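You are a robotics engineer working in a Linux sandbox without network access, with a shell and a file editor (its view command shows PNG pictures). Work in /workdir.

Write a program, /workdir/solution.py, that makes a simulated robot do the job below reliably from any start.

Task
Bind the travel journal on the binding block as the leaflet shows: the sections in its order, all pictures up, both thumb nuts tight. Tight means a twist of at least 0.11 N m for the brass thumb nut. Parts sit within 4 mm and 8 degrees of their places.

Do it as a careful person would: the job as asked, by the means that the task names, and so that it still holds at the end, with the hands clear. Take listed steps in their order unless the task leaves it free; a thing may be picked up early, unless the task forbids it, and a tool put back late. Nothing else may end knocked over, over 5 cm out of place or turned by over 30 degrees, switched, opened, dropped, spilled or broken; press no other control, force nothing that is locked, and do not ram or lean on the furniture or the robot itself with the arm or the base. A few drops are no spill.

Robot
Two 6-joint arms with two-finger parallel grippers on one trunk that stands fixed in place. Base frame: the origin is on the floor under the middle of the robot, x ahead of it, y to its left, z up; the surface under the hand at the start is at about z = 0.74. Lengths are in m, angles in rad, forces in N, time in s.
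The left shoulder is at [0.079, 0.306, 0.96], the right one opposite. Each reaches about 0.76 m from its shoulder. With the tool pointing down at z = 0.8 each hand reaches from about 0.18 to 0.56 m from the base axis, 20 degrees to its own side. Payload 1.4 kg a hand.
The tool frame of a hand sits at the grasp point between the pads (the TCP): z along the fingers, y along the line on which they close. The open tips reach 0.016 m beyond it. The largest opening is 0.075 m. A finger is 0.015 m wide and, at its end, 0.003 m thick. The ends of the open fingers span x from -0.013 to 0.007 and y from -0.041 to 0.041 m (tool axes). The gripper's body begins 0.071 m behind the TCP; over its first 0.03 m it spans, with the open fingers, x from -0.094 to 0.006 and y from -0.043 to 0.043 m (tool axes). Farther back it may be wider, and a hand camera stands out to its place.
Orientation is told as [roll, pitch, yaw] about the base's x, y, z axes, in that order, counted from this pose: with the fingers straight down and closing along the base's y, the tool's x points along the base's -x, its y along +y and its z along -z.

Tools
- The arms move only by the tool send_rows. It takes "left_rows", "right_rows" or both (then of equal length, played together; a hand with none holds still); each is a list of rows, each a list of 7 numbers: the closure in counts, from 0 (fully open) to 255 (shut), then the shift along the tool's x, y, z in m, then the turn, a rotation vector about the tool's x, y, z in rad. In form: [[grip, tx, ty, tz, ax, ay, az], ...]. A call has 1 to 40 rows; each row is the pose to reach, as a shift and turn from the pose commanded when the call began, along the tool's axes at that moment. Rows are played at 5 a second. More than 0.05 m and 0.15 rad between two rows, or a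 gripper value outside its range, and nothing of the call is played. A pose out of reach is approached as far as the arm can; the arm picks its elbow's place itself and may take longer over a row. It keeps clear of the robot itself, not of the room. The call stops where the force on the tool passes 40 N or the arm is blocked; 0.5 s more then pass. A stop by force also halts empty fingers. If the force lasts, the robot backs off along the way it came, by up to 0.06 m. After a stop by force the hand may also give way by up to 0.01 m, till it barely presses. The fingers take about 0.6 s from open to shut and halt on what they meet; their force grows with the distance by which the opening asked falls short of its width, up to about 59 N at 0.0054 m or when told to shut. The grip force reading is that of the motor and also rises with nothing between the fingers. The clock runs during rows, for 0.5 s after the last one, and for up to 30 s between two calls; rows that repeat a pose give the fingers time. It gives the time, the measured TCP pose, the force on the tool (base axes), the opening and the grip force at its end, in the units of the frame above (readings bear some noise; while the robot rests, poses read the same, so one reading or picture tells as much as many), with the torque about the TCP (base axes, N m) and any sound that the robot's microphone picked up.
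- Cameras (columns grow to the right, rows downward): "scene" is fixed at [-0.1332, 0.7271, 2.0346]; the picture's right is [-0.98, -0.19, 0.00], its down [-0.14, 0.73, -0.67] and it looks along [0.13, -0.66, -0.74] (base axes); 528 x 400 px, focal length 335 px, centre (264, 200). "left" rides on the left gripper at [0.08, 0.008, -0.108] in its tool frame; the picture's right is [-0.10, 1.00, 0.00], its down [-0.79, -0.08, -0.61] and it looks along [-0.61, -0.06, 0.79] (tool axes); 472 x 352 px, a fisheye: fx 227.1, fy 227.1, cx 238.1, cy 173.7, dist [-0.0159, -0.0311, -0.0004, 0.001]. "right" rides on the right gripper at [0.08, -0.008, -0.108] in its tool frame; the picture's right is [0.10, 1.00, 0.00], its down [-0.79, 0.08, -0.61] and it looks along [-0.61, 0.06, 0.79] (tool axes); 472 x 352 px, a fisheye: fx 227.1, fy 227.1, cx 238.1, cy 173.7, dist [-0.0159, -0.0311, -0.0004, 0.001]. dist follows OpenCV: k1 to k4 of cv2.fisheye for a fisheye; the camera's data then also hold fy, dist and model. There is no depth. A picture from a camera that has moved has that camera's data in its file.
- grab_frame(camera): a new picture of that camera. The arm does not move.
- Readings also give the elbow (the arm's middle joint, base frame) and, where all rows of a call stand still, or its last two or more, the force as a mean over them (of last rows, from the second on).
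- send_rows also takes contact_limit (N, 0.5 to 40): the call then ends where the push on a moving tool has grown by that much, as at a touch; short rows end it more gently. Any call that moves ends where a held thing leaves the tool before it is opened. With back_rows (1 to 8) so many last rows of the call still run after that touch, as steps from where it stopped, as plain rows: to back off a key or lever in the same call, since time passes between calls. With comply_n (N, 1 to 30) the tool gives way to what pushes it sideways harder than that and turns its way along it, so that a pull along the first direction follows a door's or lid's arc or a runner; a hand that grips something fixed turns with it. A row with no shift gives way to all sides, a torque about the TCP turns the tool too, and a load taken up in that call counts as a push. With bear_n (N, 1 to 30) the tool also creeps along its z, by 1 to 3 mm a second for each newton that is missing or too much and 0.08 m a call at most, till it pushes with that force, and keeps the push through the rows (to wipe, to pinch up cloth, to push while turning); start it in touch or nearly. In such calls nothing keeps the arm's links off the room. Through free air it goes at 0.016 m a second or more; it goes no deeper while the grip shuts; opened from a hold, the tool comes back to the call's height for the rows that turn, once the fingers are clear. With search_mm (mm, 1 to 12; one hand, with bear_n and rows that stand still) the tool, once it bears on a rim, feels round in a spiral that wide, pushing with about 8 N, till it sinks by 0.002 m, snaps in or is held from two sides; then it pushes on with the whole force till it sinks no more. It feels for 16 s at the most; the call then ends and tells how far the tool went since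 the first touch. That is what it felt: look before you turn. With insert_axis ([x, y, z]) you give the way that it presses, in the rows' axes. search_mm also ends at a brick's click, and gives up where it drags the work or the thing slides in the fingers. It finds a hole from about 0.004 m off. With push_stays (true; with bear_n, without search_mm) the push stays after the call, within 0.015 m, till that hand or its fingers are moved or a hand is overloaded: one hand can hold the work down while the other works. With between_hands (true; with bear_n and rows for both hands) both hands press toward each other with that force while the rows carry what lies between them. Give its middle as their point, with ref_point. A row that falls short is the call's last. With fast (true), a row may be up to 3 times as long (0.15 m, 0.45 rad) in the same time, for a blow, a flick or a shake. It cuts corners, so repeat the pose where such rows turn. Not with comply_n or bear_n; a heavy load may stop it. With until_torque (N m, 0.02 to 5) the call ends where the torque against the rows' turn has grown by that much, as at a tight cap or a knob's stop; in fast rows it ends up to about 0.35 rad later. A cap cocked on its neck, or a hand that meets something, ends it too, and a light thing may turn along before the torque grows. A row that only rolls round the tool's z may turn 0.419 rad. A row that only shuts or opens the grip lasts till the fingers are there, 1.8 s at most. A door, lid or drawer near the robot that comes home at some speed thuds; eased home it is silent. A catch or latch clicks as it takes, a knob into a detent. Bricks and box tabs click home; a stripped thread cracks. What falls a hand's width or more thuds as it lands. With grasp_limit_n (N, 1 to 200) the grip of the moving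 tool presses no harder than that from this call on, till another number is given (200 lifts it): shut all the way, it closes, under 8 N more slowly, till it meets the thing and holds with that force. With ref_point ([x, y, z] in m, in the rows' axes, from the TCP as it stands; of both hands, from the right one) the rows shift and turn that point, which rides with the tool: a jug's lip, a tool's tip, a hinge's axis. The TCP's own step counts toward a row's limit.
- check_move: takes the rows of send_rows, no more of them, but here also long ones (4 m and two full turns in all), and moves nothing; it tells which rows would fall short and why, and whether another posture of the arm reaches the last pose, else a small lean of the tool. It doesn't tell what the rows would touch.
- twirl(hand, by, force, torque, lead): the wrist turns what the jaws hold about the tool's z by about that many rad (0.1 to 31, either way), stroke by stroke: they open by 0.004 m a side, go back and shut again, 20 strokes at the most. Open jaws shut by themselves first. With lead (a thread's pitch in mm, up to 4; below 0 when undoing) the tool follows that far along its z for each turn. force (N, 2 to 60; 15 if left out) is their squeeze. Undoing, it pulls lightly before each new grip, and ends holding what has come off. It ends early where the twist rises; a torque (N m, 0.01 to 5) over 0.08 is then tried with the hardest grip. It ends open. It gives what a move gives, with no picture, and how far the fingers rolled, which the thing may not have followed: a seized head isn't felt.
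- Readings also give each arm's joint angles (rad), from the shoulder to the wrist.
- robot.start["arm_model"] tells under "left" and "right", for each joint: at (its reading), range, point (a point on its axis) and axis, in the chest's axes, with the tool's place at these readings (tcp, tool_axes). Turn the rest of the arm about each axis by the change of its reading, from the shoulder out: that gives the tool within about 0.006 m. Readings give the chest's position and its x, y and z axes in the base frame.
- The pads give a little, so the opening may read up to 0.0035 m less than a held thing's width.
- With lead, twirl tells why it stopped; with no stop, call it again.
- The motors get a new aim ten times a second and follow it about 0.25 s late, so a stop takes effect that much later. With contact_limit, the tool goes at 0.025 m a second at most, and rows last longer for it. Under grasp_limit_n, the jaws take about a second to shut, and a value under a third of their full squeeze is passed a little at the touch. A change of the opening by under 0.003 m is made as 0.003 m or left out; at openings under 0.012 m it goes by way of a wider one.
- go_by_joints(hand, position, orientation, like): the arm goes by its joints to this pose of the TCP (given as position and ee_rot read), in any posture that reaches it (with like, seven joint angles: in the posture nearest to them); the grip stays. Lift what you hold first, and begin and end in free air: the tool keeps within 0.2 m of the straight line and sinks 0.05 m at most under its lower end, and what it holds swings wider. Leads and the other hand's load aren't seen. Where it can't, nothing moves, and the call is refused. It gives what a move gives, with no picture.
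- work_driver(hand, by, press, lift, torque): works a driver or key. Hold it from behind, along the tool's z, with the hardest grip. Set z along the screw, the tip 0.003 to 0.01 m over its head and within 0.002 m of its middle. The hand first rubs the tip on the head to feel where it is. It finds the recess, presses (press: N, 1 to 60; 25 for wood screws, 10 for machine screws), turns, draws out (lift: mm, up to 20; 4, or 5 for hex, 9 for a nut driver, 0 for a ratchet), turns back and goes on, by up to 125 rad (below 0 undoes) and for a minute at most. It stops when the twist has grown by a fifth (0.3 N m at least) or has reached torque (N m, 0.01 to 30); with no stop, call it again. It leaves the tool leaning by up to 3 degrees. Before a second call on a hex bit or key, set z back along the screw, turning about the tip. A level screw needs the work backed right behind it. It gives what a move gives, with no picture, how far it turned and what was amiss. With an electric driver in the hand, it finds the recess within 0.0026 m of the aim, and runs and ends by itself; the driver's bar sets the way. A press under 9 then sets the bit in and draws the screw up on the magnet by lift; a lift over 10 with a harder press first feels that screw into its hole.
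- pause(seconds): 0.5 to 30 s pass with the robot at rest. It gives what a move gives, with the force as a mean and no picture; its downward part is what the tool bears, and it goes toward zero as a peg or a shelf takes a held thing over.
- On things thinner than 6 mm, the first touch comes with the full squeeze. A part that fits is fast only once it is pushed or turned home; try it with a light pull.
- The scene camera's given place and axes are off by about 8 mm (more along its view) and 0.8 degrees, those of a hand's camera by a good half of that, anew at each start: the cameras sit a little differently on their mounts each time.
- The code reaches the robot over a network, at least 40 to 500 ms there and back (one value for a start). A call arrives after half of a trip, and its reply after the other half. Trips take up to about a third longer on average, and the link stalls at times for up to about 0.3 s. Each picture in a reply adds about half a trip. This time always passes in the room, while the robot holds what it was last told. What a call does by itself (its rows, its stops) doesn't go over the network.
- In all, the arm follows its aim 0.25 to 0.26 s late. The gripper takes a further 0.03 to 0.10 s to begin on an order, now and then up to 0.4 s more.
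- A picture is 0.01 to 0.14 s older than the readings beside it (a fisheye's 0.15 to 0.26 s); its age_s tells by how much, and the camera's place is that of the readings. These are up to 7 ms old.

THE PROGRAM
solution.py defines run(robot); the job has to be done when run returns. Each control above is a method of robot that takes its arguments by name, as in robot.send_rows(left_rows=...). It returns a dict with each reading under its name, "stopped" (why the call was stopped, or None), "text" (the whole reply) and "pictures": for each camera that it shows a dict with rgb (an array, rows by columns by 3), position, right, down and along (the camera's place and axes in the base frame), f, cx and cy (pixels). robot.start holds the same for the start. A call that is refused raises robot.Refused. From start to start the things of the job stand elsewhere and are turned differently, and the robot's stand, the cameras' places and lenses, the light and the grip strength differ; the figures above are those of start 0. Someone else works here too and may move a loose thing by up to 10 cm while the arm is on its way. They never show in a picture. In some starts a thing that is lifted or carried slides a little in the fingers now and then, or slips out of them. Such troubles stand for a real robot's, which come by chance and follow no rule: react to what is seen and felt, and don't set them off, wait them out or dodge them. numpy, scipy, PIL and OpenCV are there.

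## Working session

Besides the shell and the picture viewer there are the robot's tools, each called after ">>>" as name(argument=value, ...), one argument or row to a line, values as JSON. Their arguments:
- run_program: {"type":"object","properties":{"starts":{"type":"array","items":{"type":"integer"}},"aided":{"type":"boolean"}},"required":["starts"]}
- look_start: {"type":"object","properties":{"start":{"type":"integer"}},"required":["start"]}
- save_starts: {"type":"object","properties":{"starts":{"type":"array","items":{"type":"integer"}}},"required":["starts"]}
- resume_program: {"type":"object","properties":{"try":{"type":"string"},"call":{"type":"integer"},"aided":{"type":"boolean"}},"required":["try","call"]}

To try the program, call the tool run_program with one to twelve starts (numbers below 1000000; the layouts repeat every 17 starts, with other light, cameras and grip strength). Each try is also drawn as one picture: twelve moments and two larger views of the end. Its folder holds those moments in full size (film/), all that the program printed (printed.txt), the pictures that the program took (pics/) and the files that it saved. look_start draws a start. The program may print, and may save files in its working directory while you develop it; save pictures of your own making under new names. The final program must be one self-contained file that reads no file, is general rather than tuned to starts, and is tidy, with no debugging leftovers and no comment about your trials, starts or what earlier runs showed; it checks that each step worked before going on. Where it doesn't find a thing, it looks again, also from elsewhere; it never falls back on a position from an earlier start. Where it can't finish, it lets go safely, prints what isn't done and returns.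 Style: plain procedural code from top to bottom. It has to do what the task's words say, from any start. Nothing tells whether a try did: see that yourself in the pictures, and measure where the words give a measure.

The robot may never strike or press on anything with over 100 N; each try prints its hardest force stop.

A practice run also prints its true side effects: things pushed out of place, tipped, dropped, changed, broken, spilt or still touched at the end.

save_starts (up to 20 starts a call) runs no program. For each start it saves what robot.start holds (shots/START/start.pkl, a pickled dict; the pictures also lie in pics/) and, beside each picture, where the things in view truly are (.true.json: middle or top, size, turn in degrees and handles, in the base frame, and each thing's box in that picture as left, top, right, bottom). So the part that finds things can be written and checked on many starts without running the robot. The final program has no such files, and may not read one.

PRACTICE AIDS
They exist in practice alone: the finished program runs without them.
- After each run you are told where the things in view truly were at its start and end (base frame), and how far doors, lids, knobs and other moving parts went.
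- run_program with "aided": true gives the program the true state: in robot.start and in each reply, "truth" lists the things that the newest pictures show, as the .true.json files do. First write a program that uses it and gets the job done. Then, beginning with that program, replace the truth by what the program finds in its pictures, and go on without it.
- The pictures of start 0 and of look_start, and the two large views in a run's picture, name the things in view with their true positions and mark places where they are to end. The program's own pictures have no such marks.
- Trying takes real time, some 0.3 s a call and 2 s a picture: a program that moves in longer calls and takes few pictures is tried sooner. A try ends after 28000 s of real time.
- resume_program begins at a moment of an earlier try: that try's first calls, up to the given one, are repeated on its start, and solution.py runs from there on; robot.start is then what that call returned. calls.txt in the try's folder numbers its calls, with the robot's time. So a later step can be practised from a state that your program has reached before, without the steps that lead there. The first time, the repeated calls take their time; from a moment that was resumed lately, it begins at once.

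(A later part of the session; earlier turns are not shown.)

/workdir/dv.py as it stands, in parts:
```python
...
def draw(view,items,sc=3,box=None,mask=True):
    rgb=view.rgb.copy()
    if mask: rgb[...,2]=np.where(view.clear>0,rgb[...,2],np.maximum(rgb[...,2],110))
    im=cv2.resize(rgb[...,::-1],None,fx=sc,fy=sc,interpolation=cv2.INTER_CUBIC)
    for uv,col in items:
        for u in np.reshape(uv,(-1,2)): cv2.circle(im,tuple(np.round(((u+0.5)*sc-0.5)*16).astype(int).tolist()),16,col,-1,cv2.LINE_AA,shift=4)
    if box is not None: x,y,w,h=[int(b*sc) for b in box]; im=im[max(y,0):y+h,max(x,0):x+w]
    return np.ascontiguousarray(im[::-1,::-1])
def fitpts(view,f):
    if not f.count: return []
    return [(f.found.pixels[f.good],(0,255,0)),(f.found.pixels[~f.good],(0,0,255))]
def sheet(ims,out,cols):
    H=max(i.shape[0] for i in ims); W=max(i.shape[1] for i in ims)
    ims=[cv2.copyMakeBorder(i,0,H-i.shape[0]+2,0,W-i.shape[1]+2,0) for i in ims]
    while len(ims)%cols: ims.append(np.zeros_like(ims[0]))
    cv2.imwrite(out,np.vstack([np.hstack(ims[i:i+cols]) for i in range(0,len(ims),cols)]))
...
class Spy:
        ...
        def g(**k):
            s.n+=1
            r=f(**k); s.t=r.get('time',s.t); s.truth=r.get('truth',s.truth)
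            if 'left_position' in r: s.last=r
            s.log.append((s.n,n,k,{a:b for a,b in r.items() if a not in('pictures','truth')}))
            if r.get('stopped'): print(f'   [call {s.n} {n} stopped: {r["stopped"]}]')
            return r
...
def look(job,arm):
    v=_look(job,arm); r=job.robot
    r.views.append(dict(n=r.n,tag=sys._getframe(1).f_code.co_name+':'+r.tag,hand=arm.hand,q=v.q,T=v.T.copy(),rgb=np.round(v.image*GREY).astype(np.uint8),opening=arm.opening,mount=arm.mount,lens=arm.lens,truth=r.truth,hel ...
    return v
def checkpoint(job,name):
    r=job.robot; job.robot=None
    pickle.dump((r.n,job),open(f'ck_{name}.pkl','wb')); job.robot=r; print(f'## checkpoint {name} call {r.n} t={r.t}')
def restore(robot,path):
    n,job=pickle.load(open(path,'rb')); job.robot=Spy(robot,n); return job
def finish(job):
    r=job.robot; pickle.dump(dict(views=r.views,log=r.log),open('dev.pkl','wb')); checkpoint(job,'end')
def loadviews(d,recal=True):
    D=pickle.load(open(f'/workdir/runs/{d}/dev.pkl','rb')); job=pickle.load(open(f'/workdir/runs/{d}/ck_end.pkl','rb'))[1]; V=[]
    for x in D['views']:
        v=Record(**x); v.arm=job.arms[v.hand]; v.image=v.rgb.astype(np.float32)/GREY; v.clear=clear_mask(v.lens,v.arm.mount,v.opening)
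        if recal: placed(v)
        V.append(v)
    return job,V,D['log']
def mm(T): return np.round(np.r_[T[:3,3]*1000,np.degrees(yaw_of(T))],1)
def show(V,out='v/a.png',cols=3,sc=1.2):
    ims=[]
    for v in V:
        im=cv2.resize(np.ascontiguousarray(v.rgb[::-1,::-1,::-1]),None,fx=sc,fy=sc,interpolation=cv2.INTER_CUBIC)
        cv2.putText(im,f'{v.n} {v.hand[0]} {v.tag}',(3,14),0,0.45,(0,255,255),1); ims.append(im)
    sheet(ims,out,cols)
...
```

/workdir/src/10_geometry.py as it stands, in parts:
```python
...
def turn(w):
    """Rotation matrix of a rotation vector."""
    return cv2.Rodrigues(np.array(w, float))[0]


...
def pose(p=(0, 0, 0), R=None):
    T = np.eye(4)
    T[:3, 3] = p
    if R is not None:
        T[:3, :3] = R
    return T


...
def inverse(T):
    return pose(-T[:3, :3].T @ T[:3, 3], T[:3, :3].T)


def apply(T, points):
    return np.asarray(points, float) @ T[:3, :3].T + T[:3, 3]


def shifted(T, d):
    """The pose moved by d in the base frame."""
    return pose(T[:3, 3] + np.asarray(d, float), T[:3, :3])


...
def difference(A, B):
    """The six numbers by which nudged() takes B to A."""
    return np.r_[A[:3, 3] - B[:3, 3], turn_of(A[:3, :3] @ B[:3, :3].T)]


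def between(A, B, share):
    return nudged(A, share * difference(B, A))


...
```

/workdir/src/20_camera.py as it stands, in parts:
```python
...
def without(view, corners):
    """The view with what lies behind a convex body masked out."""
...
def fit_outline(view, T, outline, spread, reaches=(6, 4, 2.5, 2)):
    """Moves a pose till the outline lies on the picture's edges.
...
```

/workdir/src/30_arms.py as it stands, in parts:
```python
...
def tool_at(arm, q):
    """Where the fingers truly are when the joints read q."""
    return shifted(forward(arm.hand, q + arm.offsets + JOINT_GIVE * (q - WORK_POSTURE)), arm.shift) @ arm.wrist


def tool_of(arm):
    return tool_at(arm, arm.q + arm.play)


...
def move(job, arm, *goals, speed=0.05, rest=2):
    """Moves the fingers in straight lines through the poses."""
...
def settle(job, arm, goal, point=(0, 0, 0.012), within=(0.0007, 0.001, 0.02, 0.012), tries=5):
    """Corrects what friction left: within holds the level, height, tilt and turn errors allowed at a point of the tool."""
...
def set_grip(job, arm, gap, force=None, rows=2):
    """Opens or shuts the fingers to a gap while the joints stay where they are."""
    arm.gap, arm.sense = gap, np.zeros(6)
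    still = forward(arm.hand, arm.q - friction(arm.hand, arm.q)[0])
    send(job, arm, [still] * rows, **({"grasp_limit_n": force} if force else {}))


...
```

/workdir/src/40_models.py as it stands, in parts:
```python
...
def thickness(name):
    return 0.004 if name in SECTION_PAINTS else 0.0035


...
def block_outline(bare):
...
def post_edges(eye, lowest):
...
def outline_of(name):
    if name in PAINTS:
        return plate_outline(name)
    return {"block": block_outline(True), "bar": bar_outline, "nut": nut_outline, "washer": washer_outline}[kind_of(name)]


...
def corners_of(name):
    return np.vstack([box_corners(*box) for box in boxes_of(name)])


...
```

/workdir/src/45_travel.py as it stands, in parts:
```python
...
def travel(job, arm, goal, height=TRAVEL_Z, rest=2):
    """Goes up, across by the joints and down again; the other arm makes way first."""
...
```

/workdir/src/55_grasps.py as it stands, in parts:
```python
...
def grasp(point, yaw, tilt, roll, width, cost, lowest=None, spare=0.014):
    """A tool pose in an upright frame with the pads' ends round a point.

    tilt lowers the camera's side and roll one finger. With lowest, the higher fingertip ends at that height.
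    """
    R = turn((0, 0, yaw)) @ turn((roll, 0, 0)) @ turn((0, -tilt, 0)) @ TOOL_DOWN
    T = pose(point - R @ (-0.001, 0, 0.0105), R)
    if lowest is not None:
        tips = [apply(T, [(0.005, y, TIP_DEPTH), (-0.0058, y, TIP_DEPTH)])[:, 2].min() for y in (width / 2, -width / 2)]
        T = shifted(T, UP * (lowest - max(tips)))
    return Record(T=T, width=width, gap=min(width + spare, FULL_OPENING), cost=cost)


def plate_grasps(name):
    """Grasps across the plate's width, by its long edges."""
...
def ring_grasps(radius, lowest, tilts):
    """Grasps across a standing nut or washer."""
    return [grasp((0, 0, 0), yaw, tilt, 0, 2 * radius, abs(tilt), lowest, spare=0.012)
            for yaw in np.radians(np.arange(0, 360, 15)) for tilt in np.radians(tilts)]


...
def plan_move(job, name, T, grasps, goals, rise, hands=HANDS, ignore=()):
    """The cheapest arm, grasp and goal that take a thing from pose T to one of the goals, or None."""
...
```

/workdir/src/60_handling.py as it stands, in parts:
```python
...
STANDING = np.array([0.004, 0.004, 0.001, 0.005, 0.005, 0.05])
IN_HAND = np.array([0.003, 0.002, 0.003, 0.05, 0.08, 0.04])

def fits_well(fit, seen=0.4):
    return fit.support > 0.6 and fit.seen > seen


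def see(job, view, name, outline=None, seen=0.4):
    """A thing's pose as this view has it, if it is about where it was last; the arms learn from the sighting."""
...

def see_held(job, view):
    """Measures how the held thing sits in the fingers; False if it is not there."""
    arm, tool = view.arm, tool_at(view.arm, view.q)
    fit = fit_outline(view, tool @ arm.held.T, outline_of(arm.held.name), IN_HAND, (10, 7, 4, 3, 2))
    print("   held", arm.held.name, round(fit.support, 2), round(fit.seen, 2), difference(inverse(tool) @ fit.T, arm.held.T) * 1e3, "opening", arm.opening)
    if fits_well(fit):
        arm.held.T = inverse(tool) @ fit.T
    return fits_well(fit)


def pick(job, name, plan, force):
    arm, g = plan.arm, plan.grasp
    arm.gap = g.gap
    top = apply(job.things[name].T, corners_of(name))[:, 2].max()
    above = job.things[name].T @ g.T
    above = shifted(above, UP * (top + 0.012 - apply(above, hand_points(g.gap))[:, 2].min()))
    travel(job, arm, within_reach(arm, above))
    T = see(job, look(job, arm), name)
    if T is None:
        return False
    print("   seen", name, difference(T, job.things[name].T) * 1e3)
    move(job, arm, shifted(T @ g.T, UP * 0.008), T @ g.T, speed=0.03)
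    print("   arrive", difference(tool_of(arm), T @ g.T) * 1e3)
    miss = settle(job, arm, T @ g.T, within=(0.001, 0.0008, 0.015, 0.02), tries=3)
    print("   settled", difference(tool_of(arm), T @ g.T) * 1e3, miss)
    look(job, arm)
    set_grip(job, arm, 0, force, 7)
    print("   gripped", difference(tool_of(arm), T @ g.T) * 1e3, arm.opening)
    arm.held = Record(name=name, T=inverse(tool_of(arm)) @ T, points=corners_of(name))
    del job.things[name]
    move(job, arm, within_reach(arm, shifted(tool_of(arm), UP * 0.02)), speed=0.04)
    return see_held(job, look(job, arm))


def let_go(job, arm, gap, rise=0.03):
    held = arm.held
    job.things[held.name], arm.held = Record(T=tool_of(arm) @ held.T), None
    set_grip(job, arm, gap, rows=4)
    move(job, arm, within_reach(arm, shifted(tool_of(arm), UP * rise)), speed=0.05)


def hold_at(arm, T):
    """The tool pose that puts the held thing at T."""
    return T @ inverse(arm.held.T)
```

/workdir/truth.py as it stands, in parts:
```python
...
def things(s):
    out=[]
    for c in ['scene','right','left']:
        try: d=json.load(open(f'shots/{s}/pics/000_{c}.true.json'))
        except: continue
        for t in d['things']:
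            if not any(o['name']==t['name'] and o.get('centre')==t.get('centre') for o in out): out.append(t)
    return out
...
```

>>> resume_program(
  try="009_start6",
  call=79,
  aided=true,
)

```text
start 6: the program ran to its end; ended at 388 s after 93 calls; force stops 0; side effects: none; picture: runs/010_start6/film.png
truly, at the start (base frame, m): binding block middle [0.408, 0.07, 0.755], turned -91.0 degrees; brass post bar middle [0.561, -0.361, 0.77], turned 125.0 degrees; black back cover middle [0.257, 0.059, 0.756], turned -86.0 degrees; purple journal section middle [0.386, -0.15, 0.756], turned -89.0 degrees; yellow journal section middle [0.278, 0.28, 0.756], turned -90.0 degrees; teal journal section middle [0.542, 0.281, 0.756], turned -90.0 degrees; red journal section middle [0.474, -0.148, 0.756], turned -89.0 degrees; green journal section middle [0.366, 0.28, 0.756], turned -90.0 degrees; pink journal section middle [0.562, -0.146, 0.756], turned -89.0 degrees; blue journal section middle [0.454, 0.281, 0.756], turned -90.0 degrees; orange journal section middle [0.298, -0.151, 0.756], turned -89.0 degrees; brown front cover middle [0.566, 0.052, 0.756], turned -73.0 degrees; leather washer middle [0.385, -0.288, 0.758], turned 90.0 degrees; leather washer middle [0.435, -0.288, 0.758], turned 90.0 degrees; brass thumb nut middle [0.26, -0.354, 0.746], turned 176.0 degrees; brass thumb nut middle [0.323, -0.002, 0.746], turned 9.0 degrees
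truly, at the end (base frame, m): binding block middle [0.408, 0.07, 0.755], turned -91.0 degrees; brass post bar middle [0.409, 0.143, 0.796], turned -92.0 degrees; black back cover middle [0.408, 0.069, 0.772], turned -91.0 degrees; purple journal section middle [0.403, 0.07, 0.775], turned -94.0 degrees; yellow journal section middle [0.404, 0.07, 0.779], turned -94.0 degrees; teal journal section middle [0.542, 0.281, 0.756], turned -90.0 degrees; red journal section middle [0.474, -0.148, 0.756], turned -89.0 degrees; green journal section middle [0.366, 0.28, 0.756], turned -90.0 degrees; pink journal section middle [0.562, -0.146, 0.756], turned -89.0 degrees; blue journal section middle [0.454, 0.281, 0.756], turned -90.0 degrees; orange journal section middle [0.298, -0.151, 0.756], turned -89.0 degrees; brown front cover middle [0.566, 0.052, 0.756], turned -73.0 degrees; leather washer middle [0.385, -0.288, 0.758], turned 90.0 degrees; leather washer middle [0.435, -0.288, 0.758], turned 90.0 degrees; brass thumb nut middle [0.26, -0.354, 0.746], turned 176.0 degrees; brass thumb nut middle [0.323, -0.002, 0.746], turned 9.0 degrees
truly, parts that move: white card box left front ear turns from 90 (shut) to 0 (open) degrees: -0 at the start, -0 to -0 on the way, -0 at the end
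('brass post bar', [0.409, 0.143, 0.796], -91.0, 0), ('black back cover', [0.408, 0.069, 0.772], -91.0, 0)]
## checkpoint back call 132 t=314.9
   seen purple [ 0.12 -0.01  2.12  0.    0.   -0.5 ]
   arrive [-0.31  0.32  0.78  3.29  1.83  0.61]
   settled [-0.31  0.32  0.78  3.29  1.83  0.61] 0.9510072305757289
   gripped [ 1.04 -1.31  3.69 -2.71 -3.27  0.73] 0.055
   held purple 0.9 0.89 [-2.76  0.96 -1.88 -3.56 -3.33  4.86] opening 0.055
purple True 329.1
   truth [('purple journal section', [0.387, -0.15, 0.775], -89.0, 0)]
   held purple 0.82 0.89 [-0.11  0.05  0.1   5.79 -1.1  -1.92] opening 0.055
block [407.9  70.  770.5 -91.4]
arrive [0.67 1.13 0.01 4.66 0.57 4.02]
settled [ 0.23  0.09  0.66 -1.24  3.16  2.07]
   held purple 0.83 0.9 [-0.09 -0.05  0.26  5.67  2.27 -1.61] opening 0.055
on [ 0.    0.64 -0.29  2.57  5.07  1.91]
   held purple 0.8 0.89 [-0.02 -0.02 -0.23 -9.99 -6.39  3.57] opening 0.055
down [-0.29  0.75  0.17 -1.51  0.46  2.55]
   held purple 0.63 0.89 [ 0.26  0.15  0.14 13.77  3.77 -5.5 ] opening 0.055
lies [ 1.8  -0.07  1.03  0.    0.    3.62]
   truth [('binding block', [0.408, 0.07, 0.755], -91.0, 0), ('brass post bar', [0.409, 0.143, 0.796], -91.0, 0), ('purple journal section', [0.408, 0.07, 0.775], -91.0, 0)]
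## checkpoint purple call 151 t=351.1
   seen yellow [ 0.75 -0.12 -0.31  0.    0.   -0.85]
   arrive [-0.69  0.64  0.5   1.18 -0.19 -0.08]
   settled [-0.69  0.64  0.5   1.18 -0.19 -0.08] 0.9489113171929038
   gripped [-0.2   0.52  0.78  0.77 -1.86 -0.08] 0.055
   held yellow 0.83 0.88 [-0.11 -0.12 -0.2  10.45  6.27 -1.35] opening 0.055
yellow True 365.1
   truth [('yellow journal section', [0.277, 0.28, 0.775], -90.0, 0)]
   held yellow 0.86 0.88 [-0.01  0.09 -0.12  4.21  2.46  0.92] opening 0.055
block [408.5  68.7 768.8 -91.1]
arrive [-1.48  0.12  0.07  4.68  3.24 -0.17]
settled [ 0.16 -0.38  0.26 -2.71 -0.58  2.02]
   held yellow 0.9 0.88 [  0.03  -0.14   0.1  -12.27  -0.89  -0.91] opening 0.055
on [-2.02  0.95 -1.03  3.5   4.17 -4.32]
   held yellow 0.86 0.88 [ 0.09 -0.05 -0.28  4.03  3.68 -1.53] opening 0.055
down [-1.64  0.47  1.94  7.66 10.41 -2.81]
   held yellow 0.83 0.88 [-0.08  0.04  0.25 -3.38 -5.43  1.09] opening 0.055
lies [ -4.9    0.05   3.31   0.     0.   -53.39]
   truth [('binding block', [0.408, 0.07, 0.755], -91.0, 0), ('brass post bar', [0.409, 0.143, 0.796], -92.0, 0), ('yellow journal section', [0.404, 0.07, 0.779], -94.0, 0)]
## checkpoint yellow call 172 t=387.9
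## checkpoint end call 172 t=387.9
```

```bash
cd /workdir; head -42 runs/010_start6/printed.txt | cut -c1-190; python3 - <<'E'
from dv import *
job,V,log=loadviews('010_start6',False)
print([(i,v.n) for i,v in enumerate(V)])
show([V[i] for i in (1,3,5,6,7,26,27,28,29,30,31,23)],cols=4,sc=0.85)
for n,k,a,r in log[-8:]: print(n,k,r.get('time'),r.get('left_position'),r.get('left_contact_force'),r.get('left_opening'),r.get('left_gripper_force'))
E
```

```text
right 0.4434119456780721 0.5412593637725165
   seen bar [-1.08  1.77 -1.7   0.    0.   11.52]
   arrive [-0.56 -0.15  0.21 -0.32  5.78 -1.27]
   settled [-0.56 -0.15  0.21 -0.32  5.78 -1.27] 0.6491484574250677
   gripped [ 0.57 -0.19  0.91 -0.58  1.18 -0.79] 0.0413
   held bar 0.96 0.79 [-1.66  0.12 -0.01  8.44 21.51  2.73] opening 0.0413
True
   truth [('brass post bar', [0.557, -0.361, 0.785], 125.0, 1)]
   held bar 0.94 0.79 [ 0.14 -0.12 -0.2  10.19 36.31 11.72] opening 0.0413
block [406.8  69.  770.8 -91.9]
arrive [-0.97 -2.71  6.76 -8.01  3.08 -1.72]
settled [-0.54 -0.99  7.09 -2.72  1.35  0.98] 257.5
   held bar 0.9 0.78 [ -0.21  -0.15  -0.38  -6.46 -25.37 -12.54] opening 0.0413
block [407.4  69.5 772.7 -91.9]
arrive [-0.56 -1.04  5.26 22.11  0.08 14.43]
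settled [-0.83 -0.51  4.45 10.62 -2.71  0.18] 263.7
   held bar 0.87 0.78 [  0.55   0.1   -0.35 -12.48  -1.88  -9.64] opening 0.0413
block [407.3  69.4 771.6 -91.8]
arrive [-1.61 -2.65 -0.53 -1.03  6.02  8.21]
   held bar 0.9 0.74 [ -2.72   0.22  -1.69  -6.51 -28.09  -2.26] opening 0.041
   truth [('binding block', [0.408, 0.07, 0.755], -91.0, 0), ('brass post bar', [0.409, 0.143, 0.796], -92.0, 0)]
   truth [('binding block', [0.408, 0.07, 0.755], -91.0, 0), ('brass post bar', [0.409, 0.143, 0.796], -92.0, 0)]
## checkpoint bar call 109 t=270.7
   seen back [ 0.42 -0.45  1.83  0.    0.    2.4 ]
   arrive [-0.99 -0.12 -0.43  0.47  0.13  4.58]
   settled [-0.99 -0.12 -0.43  0.47  0.13  4.58] 0.9933720794898421
   gripped [-1.06 -0.11 -0.16 -0.1  -0.26  6.  ] 0.0558
   held back 0.8 0.81 [-0.31 -1.04 -0.01  5.38 -1.75 -2.58] opening 0.0558
back True 292.2
   truth [('black back cover', [0.255, 0.059, 0.774], -86.0, 1)]
   held back 0.65 0.81 [ 0.26  1.64 -3.87 43.93 52.03 18.15] opening 0.0558
block [407.7  68.8 769.9 -91.4]
arrive [-2.48  0.52  1.51  5.14  7.43  0.28]
settled [-0.33 -0.27 -0.66  2.21  2.4  -3.37]
   held back 0.92 0.81 [ -0.37  -1.51   4.34 -20.72  -2.09 -18.05] opening 0.0558
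on [ 0.04 -0.24  0.24 -0.29  2.38  2.56]
   held back 0.9 0.82 [  0.    -0.19  -0.02 -15.83   5.12   1.61] opening 0.0558
down [-0.46 -0.11  0.2  -0.07  5.28  0.9 ]
   held back 0.57 0.79 [   0.38   -1.62   -7.36 -252.09   32.52    9.75] opening 0.0558
lies [ 0.87 -1.34  1.94  0.    0.    0.71]
   truth [('binding block', [0.408, 0.07, 0.755], -91.0, 0), ('brass post bar', [0.409, 0.143, 0.796], -91.0, 0), ('black back cover', [0.408, 0.069, 0.772], -91.0, 0)]
## checkpoint back call 132 t=314.9
[(0, 83), (1, 85), (2, 88), (3, 91), (4, 98), (5, 104), (6, 106), (7, 109), (8, 112), (9, 114), (10, 117), (11, 119), (12, 125), (13, 127), (14, 129), (15, 132), (16, 134), (17, 136), (18, 139), (19, 141), (20, 144), (21, 146), (22, 148), (23, 151), (24, 153), (25, 155), (26, 158), (27, 160), (28, 165), (29, 167), (30, 169), (31, 172)]
165 grab_frame None None None None None
166 send_rows 380.3 [0.4052, 0.0784, 0.8265] [-1.6, 0.3, 0.7] 0.055 34.6
167 grab_frame None None None None None
168 send_rows 383.4 [0.405, 0.0769, 0.7925] [-0.8, -0.1, 3.6] 0.055 34.4
169 grab_frame None None None None None
170 send_rows 385.4 [0.4061, 0.077, 0.7938] [-1.2, 1.6, 0.1] 0.0702 0.1
171 send_rows 387.9 [0.4049, 0.0783, 0.8234] [0.1, -0.4, -1.3] 0.0702 0.0
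172 grab_frame None None None None None
```

View /workdir/v/a.png

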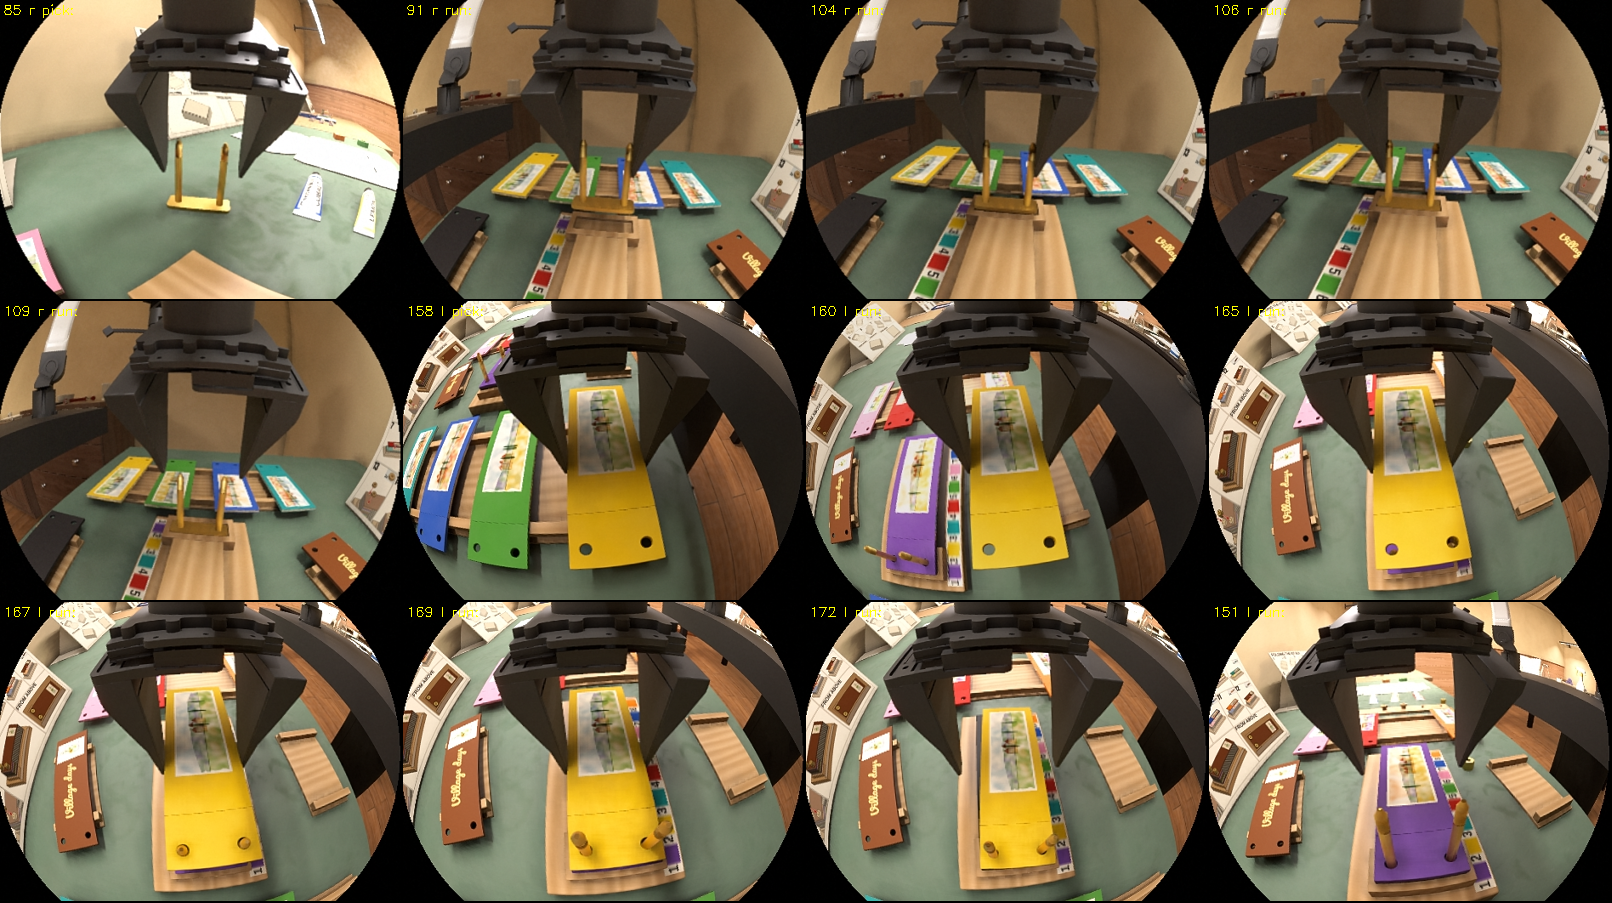

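```bash
cd /workdir
python3 - <<'E'
s=open('src/60_handling.py').read()
s=s.replace("IN_HAND = np.array([0.003, 0.002, 0.003, 0.05, 0.08, 0.04])","IN_HAND = np.array([0.003, 0.0005, 0.002, 0.012, 0.05, 0.008])")
a=s.index('def see_held'); b=s.index('def pick')
s=s[:a]+'''def see_held(job, view):
    """Measures how the held thing sits in the fingers; False if it is not there."""
    arm, tool = view.arm, tool_at(view.arm, view.q)
    guess = tool @ arm.held.T
    lever = np.kron(np.eye(2), tool[:3, :3])
    lever[:3, 3:] = np.cross(tool[:3, :3].T, guess[:3, 3] - apply(tool, (0, 0, 0.012))).T
    fit = fit_outline(view, guess, outline_of(arm.held.name), lever @ np.diag(IN_HAND ** 2) @ lever.T, (7, 4, 3, 2))
    print("   held", arm.held.name, round(fit.support, 2), round(fit.seen, 2), difference(inverse(tool) @ fit.T, arm.held.T) * 1e3, "opening", arm.opening)
    if fits_well(fit):
        arm.held.T = inverse(tool) @ fit.T
    return fits_well(fit)


def past_load(view):
    """The view without what the held thing hides."""
    held = view.arm.held
    return view if held is None else without(view, apply(tool_at(view.arm, view.q) @ held.T, held.points))


'''+s[b:]
s=s.replace('''    look(job, arm)
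    set_grip(job, arm, 0, force, 7)''','''    set_grip(job, arm, 0, force, 7)''')
s=s.replace("T=inverse(tool_of(arm)) @ T, points","T=between(inverse(g.T), inverse(tool_of(arm)) @ T, 0.5), points")
s=s.replace("    arm.held = Record(name=name,","    arm.held = Record(name=name,").replace("    del job.things[name]\n","    arm.held.T[1, 3] -= apply(arm.held.T, g.point)[1]\n    del job.things[name]\n")
open('src/60_handling.py','w').write(s)
s=open('src/55_grasps.py').read()
s=s.replace("return Record(T=T, width","return Record(T=T, point=point, width")
open('src/55_grasps.py','w').write(s)
E
cat > solution.py <<'E'
import sys; sys.path.insert(0,'/workdir')
from dv import *
def tr(job,key):
    print('   truth',[(t['name'][:9],t['centre'],t.get('yaw'),t.get('tilt')) for t in job.robot.truth if any(k in t['name'] for k in key.split())])
def see_posts(job,v,z):
    v=past_load(v); F=see(job,v,'front',seen=0.25); g=(F if F is not None else job.things['front'].T)@pose((-0.073,0,-z-0.004))
    f=fit_outline(v,g,lambda eye:post_edges(eye,z+0.011),[.001,.001,.0005,.005,.005,.02],(3,2,2)); print('   posts',F is not None,f.support,f.seen,difference(f.T,g)*1e3,mm(f.T)); return f.T
def run(robot):
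    job=restore(robot,'/workdir/runs/010_start6/ck_yellow.pkl'); L,R=job.arms['left'],job.arms['right']
    try:
        z=0.0115; done=['back','purple','yellow']
        for name in ['teal','red','green','pink','blue','orange','front']:
            z+=thickness(name); B=job.things['block'].T
            plan=plan_move(job,name,job.things[name].T,plate_grasps(name),[B@pose((0,0,z))],0.068-z,ignore=['block','bar']+done); arm=plan.arm
            print(name,arm.hand,pick(job,name,plan,25),job.robot.t)
            travel(job,arm,hold_at(arm,shifted(B@pose((0,0,0.066)),(-0.1,0,0))),0.83)
            v=look(job,arm); see_held(job,v); B=see(job,past_load(v),'block',block_outline(False),seen=0.3); print('block',mm(B))
            T=hold_at(arm,B@pose((0,0,0.063))); move(job,arm,T,speed=0.08)
            settle(job,arm,T,apply(arm.held.T,(-0.073,0,0))); see_held(job,look(job,arm))
            T=hold_at(arm,B@pose((0,0,0.05))); move(job,arm,T,speed=0.02); print('on',difference(tool_of(arm),T)*1e3)
            if z<0.04: T=hold_at(arm,B@pose((0,0,z+0.005))); move(job,arm,T,speed=0.04); print('down',difference(tool_of(arm),T)*1e3)
            else: T=hold_at(arm,B@pose((0,0,z+0.005))); move(job,arm,T,speed=0.02)
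            let_go(job,arm,0.07); job.things[name].T=B@pose((0,0,z)); T=see(job,look(job,arm),name); print('lies',T is not None and difference(T,B@pose((0,0,z)))*1e3); tr(job,name+' bar'); done.append(name)
        checkpoint(job,'plates')
        ws=[t for t in job.truth if 'washer' in t['name']]; ns=[t for t in job.truth if 'nut' in t['name']]
        for k,t in enumerate(ws): job.things[f'{k} washer']=Record(T=pose((*t['centre'][:2],0.7585)))
        for k,t in enumerate(ns): job.things[f'{k} nut']=Record(T=pose((*t['centre'][:2],0.7465)))
        for k in range(2):
            name=f'{k} washer'; at=job.things['block'].T@pose(HOLES[k]+(0,0,z+0.0025))
            plan=plan_move(job,name,job.things[name].T,ring_grasps(0.009,-0.0025,(0,10,20,30)),[pose(at[:3,3],turn((0,0,a))) for a in np.arange(24)*np.pi/12],0.035,ignore=['block','bar','0 washer']+done); arm=plan.arm
            print(name,arm.hand,plan.cost,pick(job,name,plan,15),job.robot.t); goal=plan.goal
            travel(job,arm,hold_at(arm,shifted(goal,UP*0.032)),0.835)
            v=look(job,arm); see_held(job,v); P=see_posts(job,v,z); tip=apply(P,(0,POST_Y*(1-2*k),POST_TOP))
            goal=pose(tip,goal[:3,:3]); T=hold_at(arm,shifted(goal,UP*0.005)); move(job,arm,T,speed=0.03); settle(job,arm,T,arm.held.T[:3,3]); print('settled',difference(tool_of(arm),T)*1e3); see_held(job,look(job,arm))
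            T=hold_at(arm,shifted(goal,UP*-0.01)); move(job,arm,T,speed=0.02); print('down',difference(tool_of(arm),T)*1e3); see_held(job,look(job,arm))
            let_go(job,arm,0.03); look(job,arm); tr(job,'washer bar front')
        checkpoint(job,'washers')
    except Exception: traceback.print_exc()
    finish(job)
E
```

```text
(no output)
```

>>> resume_program(
  try="010_start6",
  call=172,
  aided=true,
)

```text
start 6: the program ran to its end; ended at 483 s after 45 calls; force stops 0; side effects: tj green is still touched; picture: runs/011_start6/film.png
truly, at the start (base frame, m): binding block middle [0.408, 0.07, 0.755], turned -91.0 degrees; brass post bar middle [0.561, -0.361, 0.77], turned 125.0 degrees; black back cover middle [0.257, 0.059, 0.756], turned -86.0 degrees; purple journal section middle [0.386, -0.15, 0.756], turned -89.0 degrees; yellow journal section middle [0.278, 0.28, 0.756], turned -90.0 degrees; teal journal section middle [0.542, 0.281, 0.756], turned -90.0 degrees; red journal section middle [0.474, -0.148, 0.756], turned -89.0 degrees; green journal section middle [0.366, 0.28, 0.756], turned -90.0 degrees; pink journal section middle [0.562, -0.146, 0.756], turned -89.0 degrees; blue journal section middle [0.454, 0.281, 0.756], turned -90.0 degrees; orange journal section middle [0.298, -0.151, 0.756], turned -89.0 degrees; brown front cover middle [0.566, 0.052, 0.756], turned -73.0 degrees; leather washer middle [0.385, -0.288, 0.758], turned 90.0 degrees; leather washer middle [0.435, -0.288, 0.758], turned 90.0 degrees; brass thumb nut middle [0.26, -0.354, 0.746], turned 176.0 degrees; brass thumb nut middle [0.323, -0.002, 0.746], turned 9.0 degrees
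truly, at the end (base frame, m): binding block middle [0.408, 0.07, 0.755], turned -91.0 degrees; brass post bar middle [0.409, 0.144, 0.796], turned -92.0 degrees; black back cover middle [0.409, 0.07, 0.772], turned -91.0 degrees; purple journal section middle [0.403, 0.071, 0.775], turned -94.0 degrees; yellow journal section middle [0.404, 0.071, 0.779], turned -94.0 degrees; teal journal section middle [0.407, 0.07, 0.783], turned -91.0 degrees; red journal section middle [0.407, 0.071, 0.787], turned -91.0 degrees; green journal section middle [0.306, 0.07, 0.834], turned -92.0 degrees; pink journal section middle [0.562, -0.146, 0.756], turned -89.0 degrees; blue journal section middle [0.454, 0.281, 0.756], turned -90.0 degrees; orange journal section middle [0.298, -0.151, 0.756], turned -89.0 degrees; brown front cover middle [0.566, 0.052, 0.756], turned -73.0 degrees; leather washer middle [0.385, -0.288, 0.758], turned 90.0 degrees; leather washer middle [0.435, -0.288, 0.758], turned 90.0 degrees; brass thumb nut middle [0.26, -0.354, 0.746], turned 176.0 degrees; brass thumb nut middle [0.323, -0.002, 0.746], turned 9.0 degrees
truly, parts that move: white card box left front ear turns from 90 (shut) to 0 (open) degrees: -0 at the start, -0 to -0 on the way, -0 at the end
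   seen teal [-0.6  -0.68 -0.4   0.    0.   -1.45]
   arrive [ 0.34 -0.35  0.91 -1.35 -0.2  -1.82]
   settled [-2.86 -0.16 -0.31 -0.4  17.64 -1.8 ] 3.0711318663068625
   gripped [-2.45 -0.2  -0.02 -0.5  16.66 -1.8 ] 0.0554
   held teal 0.67 0.88 [ 1.5  -0.01 -1.   -9.75  4.76 -5.62] opening 0.0554
teal left True 405.2
   held teal 0.79 0.88 [-0.12 -0.01  0.17  4.23  2.78  1.  ] opening 0.0554
block [407.3  69.3 770.1 -91.6]
   held teal 0.71 0.88 [ 0.17 -0.07 -0.23 -6.47  0.7  -0.8 ] opening 0.0554
on [-1.26 -0.05  0.5   1.26  1.46 -0.09]
down [-1.18 -0.1   0.79  1.33  1.53 -0.09]
lies [-0.17 -1.06  2.01  0.    0.   -0.44]
   truth [('brass pos', [0.409, 0.143, 0.796], -92.0, 0), ('teal jour', [0.407, 0.069, 0.783], -92.0, 0)]
   seen red [ 0.65  0.75  0.32  0.    0.   -0.89]
   arrive [-0.1   0.51 -0.08  1.84  1.44  3.42]
   settled [-0.1   0.51 -0.08  1.84  1.44  3.42] 0.5348566023255323
   gripped [-1.01  1.31 -1.16  4.39  4.12  3.04] 0.055
   held red 0.85 0.85 [-2.2   0.01 -0.17  3.69  2.5  -3.35] opening 0.055
red left True 440.6
   held red 0.83 0.85 [ 0.02  0.01 -0.01  2.78  0.07 -2.63] opening 0.055
block [407.7  71.9 770.3 -91.3]
   held red 0.8 0.85 [-0.36 -0.05  0.37 -5.36 -1.32  1.06] opening 0.055
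on [-0.03 -0.46  1.24  3.69 -0.38 -0.49]
down [-1.35 -0.46  0.62 -2.76 -0.09 -0.44]
lies [ 0.43 -1.37 -0.04  0.    0.   -4.94]
   truth [('brass pos', [0.409, 0.144, 0.796], -92.0, 0), ('red journ', [0.407, 0.071, 0.787], -91.0, 0)]
   seen green [-0.08  0.36 -0.26  0.    0.    0.43]
   arrive [0.08 0.63 0.83 0.61 2.14 0.34]
   settled [-0.4   0.71 -0.37  0.62  2.24  0.14] 0.8328956578183566
   gripped [-0.51  0.73 -0.17  0.56  1.87 -0.08] 0.0554
   held green 0.86 0.88 [-0.5   0.   -0.62  8.62  6.06  0.08] opening 0.0554
green left True 477.1
   held green 0.85 0.88 [-0.08  0.06  0.07  6.    1.32  0.77] opening 0.0554
Traceback (most recent call last):
  File "solution.py", line 17, in run
    v=look(job,arm); see_held(job,v); B=see(job,past_load(v),'block',block_outline(False),seen=0.3); print('block',mm(B))
                                                                                                                   ~~^^^
  File "/workdir/dv.py", line 108, in mm
    def mm(T): return np.round(np.r_[T[:3,3]*1000,np.degrees(yaw_of(T))],1)
                                     ~^^^^^^
TypeError: 'NoneType' object is not subscriptable
## checkpoint end call 217 t=482.2
```

```bash
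cd /workdir; python3 - <<'E'
from dv import *
job,V,log=loadviews('011_start6',False)
print([(i,v.n,v.tag) for i,v in enumerate(V)])
ims=[]
for i in (2,7,12):
    v=V[i]; tool=v.T@inverse(v.mount); n,H=v.held
    f=fit_outline(v,tool@H,outline_of(n),CLOSE,(4,3,2))
    w=without(v,apply(tool@H,corners_of(n))); g=fit_outline(w,v.things['block'],block_outline(False),STANDING,(8,5,3,2,2)); print(f.support,g.support,g.seen)
    ims.append(draw(w,fitpts(v,f)+fitpts(w,g),sc=2.2,box=(170,0,230,290)))
sheet(ims,'v/a.png',3)
for n,k,a,r in log[:8]:
    if k=='send_rows': print(n,r['time'],np.array(r['left_joint angles'])[[0,1,3,4,5,6]]*1e3,np.array(a['left_rows'][-1])*1e3)
E
```

```text
[(0, 174, 'pick:'), (1, 181, 'pick:'), (2, 183, 'run:'), (3, 187, 'run:'), (4, 192, 'run:'), (5, 194, 'pick:'), (6, 198, 'pick:'), (7, 200, 'run:'), (8, 203, 'run:'), (9, 208, 'run:'), (10, 210, 'pick:'), (11, 215, 'pick:'), (12, 217, 'run:')]
0.7869822485207101 0.920863309352518 0.8580246913580247
0.8292682926829268 0.635593220338983 0.855072463768116
0.8520710059171598 0.36923076923076925 0.8024691358024691
173 393.8 [   91.   979.  1150.   983.  1546. -1431.] [17680.     223.01   126.51    60.47    34.56    18.19   -31.  ]
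175 397.3 [  106.  1009.  1176.   927.  1552. -1431.] [17680.      -5.45    -1.7     18.3     -3.18    22.      13.19]
176 398.4 [  105.  1018.  1176.   929.  1550. -1431.] [17680.       0.46     1.77    -2.23     0.23   -11.72    -5.14]
177 399.6 [  101.  1012.  1169.   929.  1550. -1431.] [17680.      -2.33    14.67   -28.4    -67.22   -10.81    -0.47]
178 400.7 [   99.  1016.  1168.   951.  1550. -1431.] [17680.       4.75   -17.89    17.32    68.42     8.53    -5.77]
179 402.9 [  101.  1014.  1168.   951.  1550. -1431.] [255000.       -0.34      3.32     -2.55     -7.02      0.35     -0.22]
180 405.2 [  103.   983.  1145.  1009.  1550. -1431.] [255000.       -2.16      6.73    -35.92    -30.94     -4.27      1.61]
```

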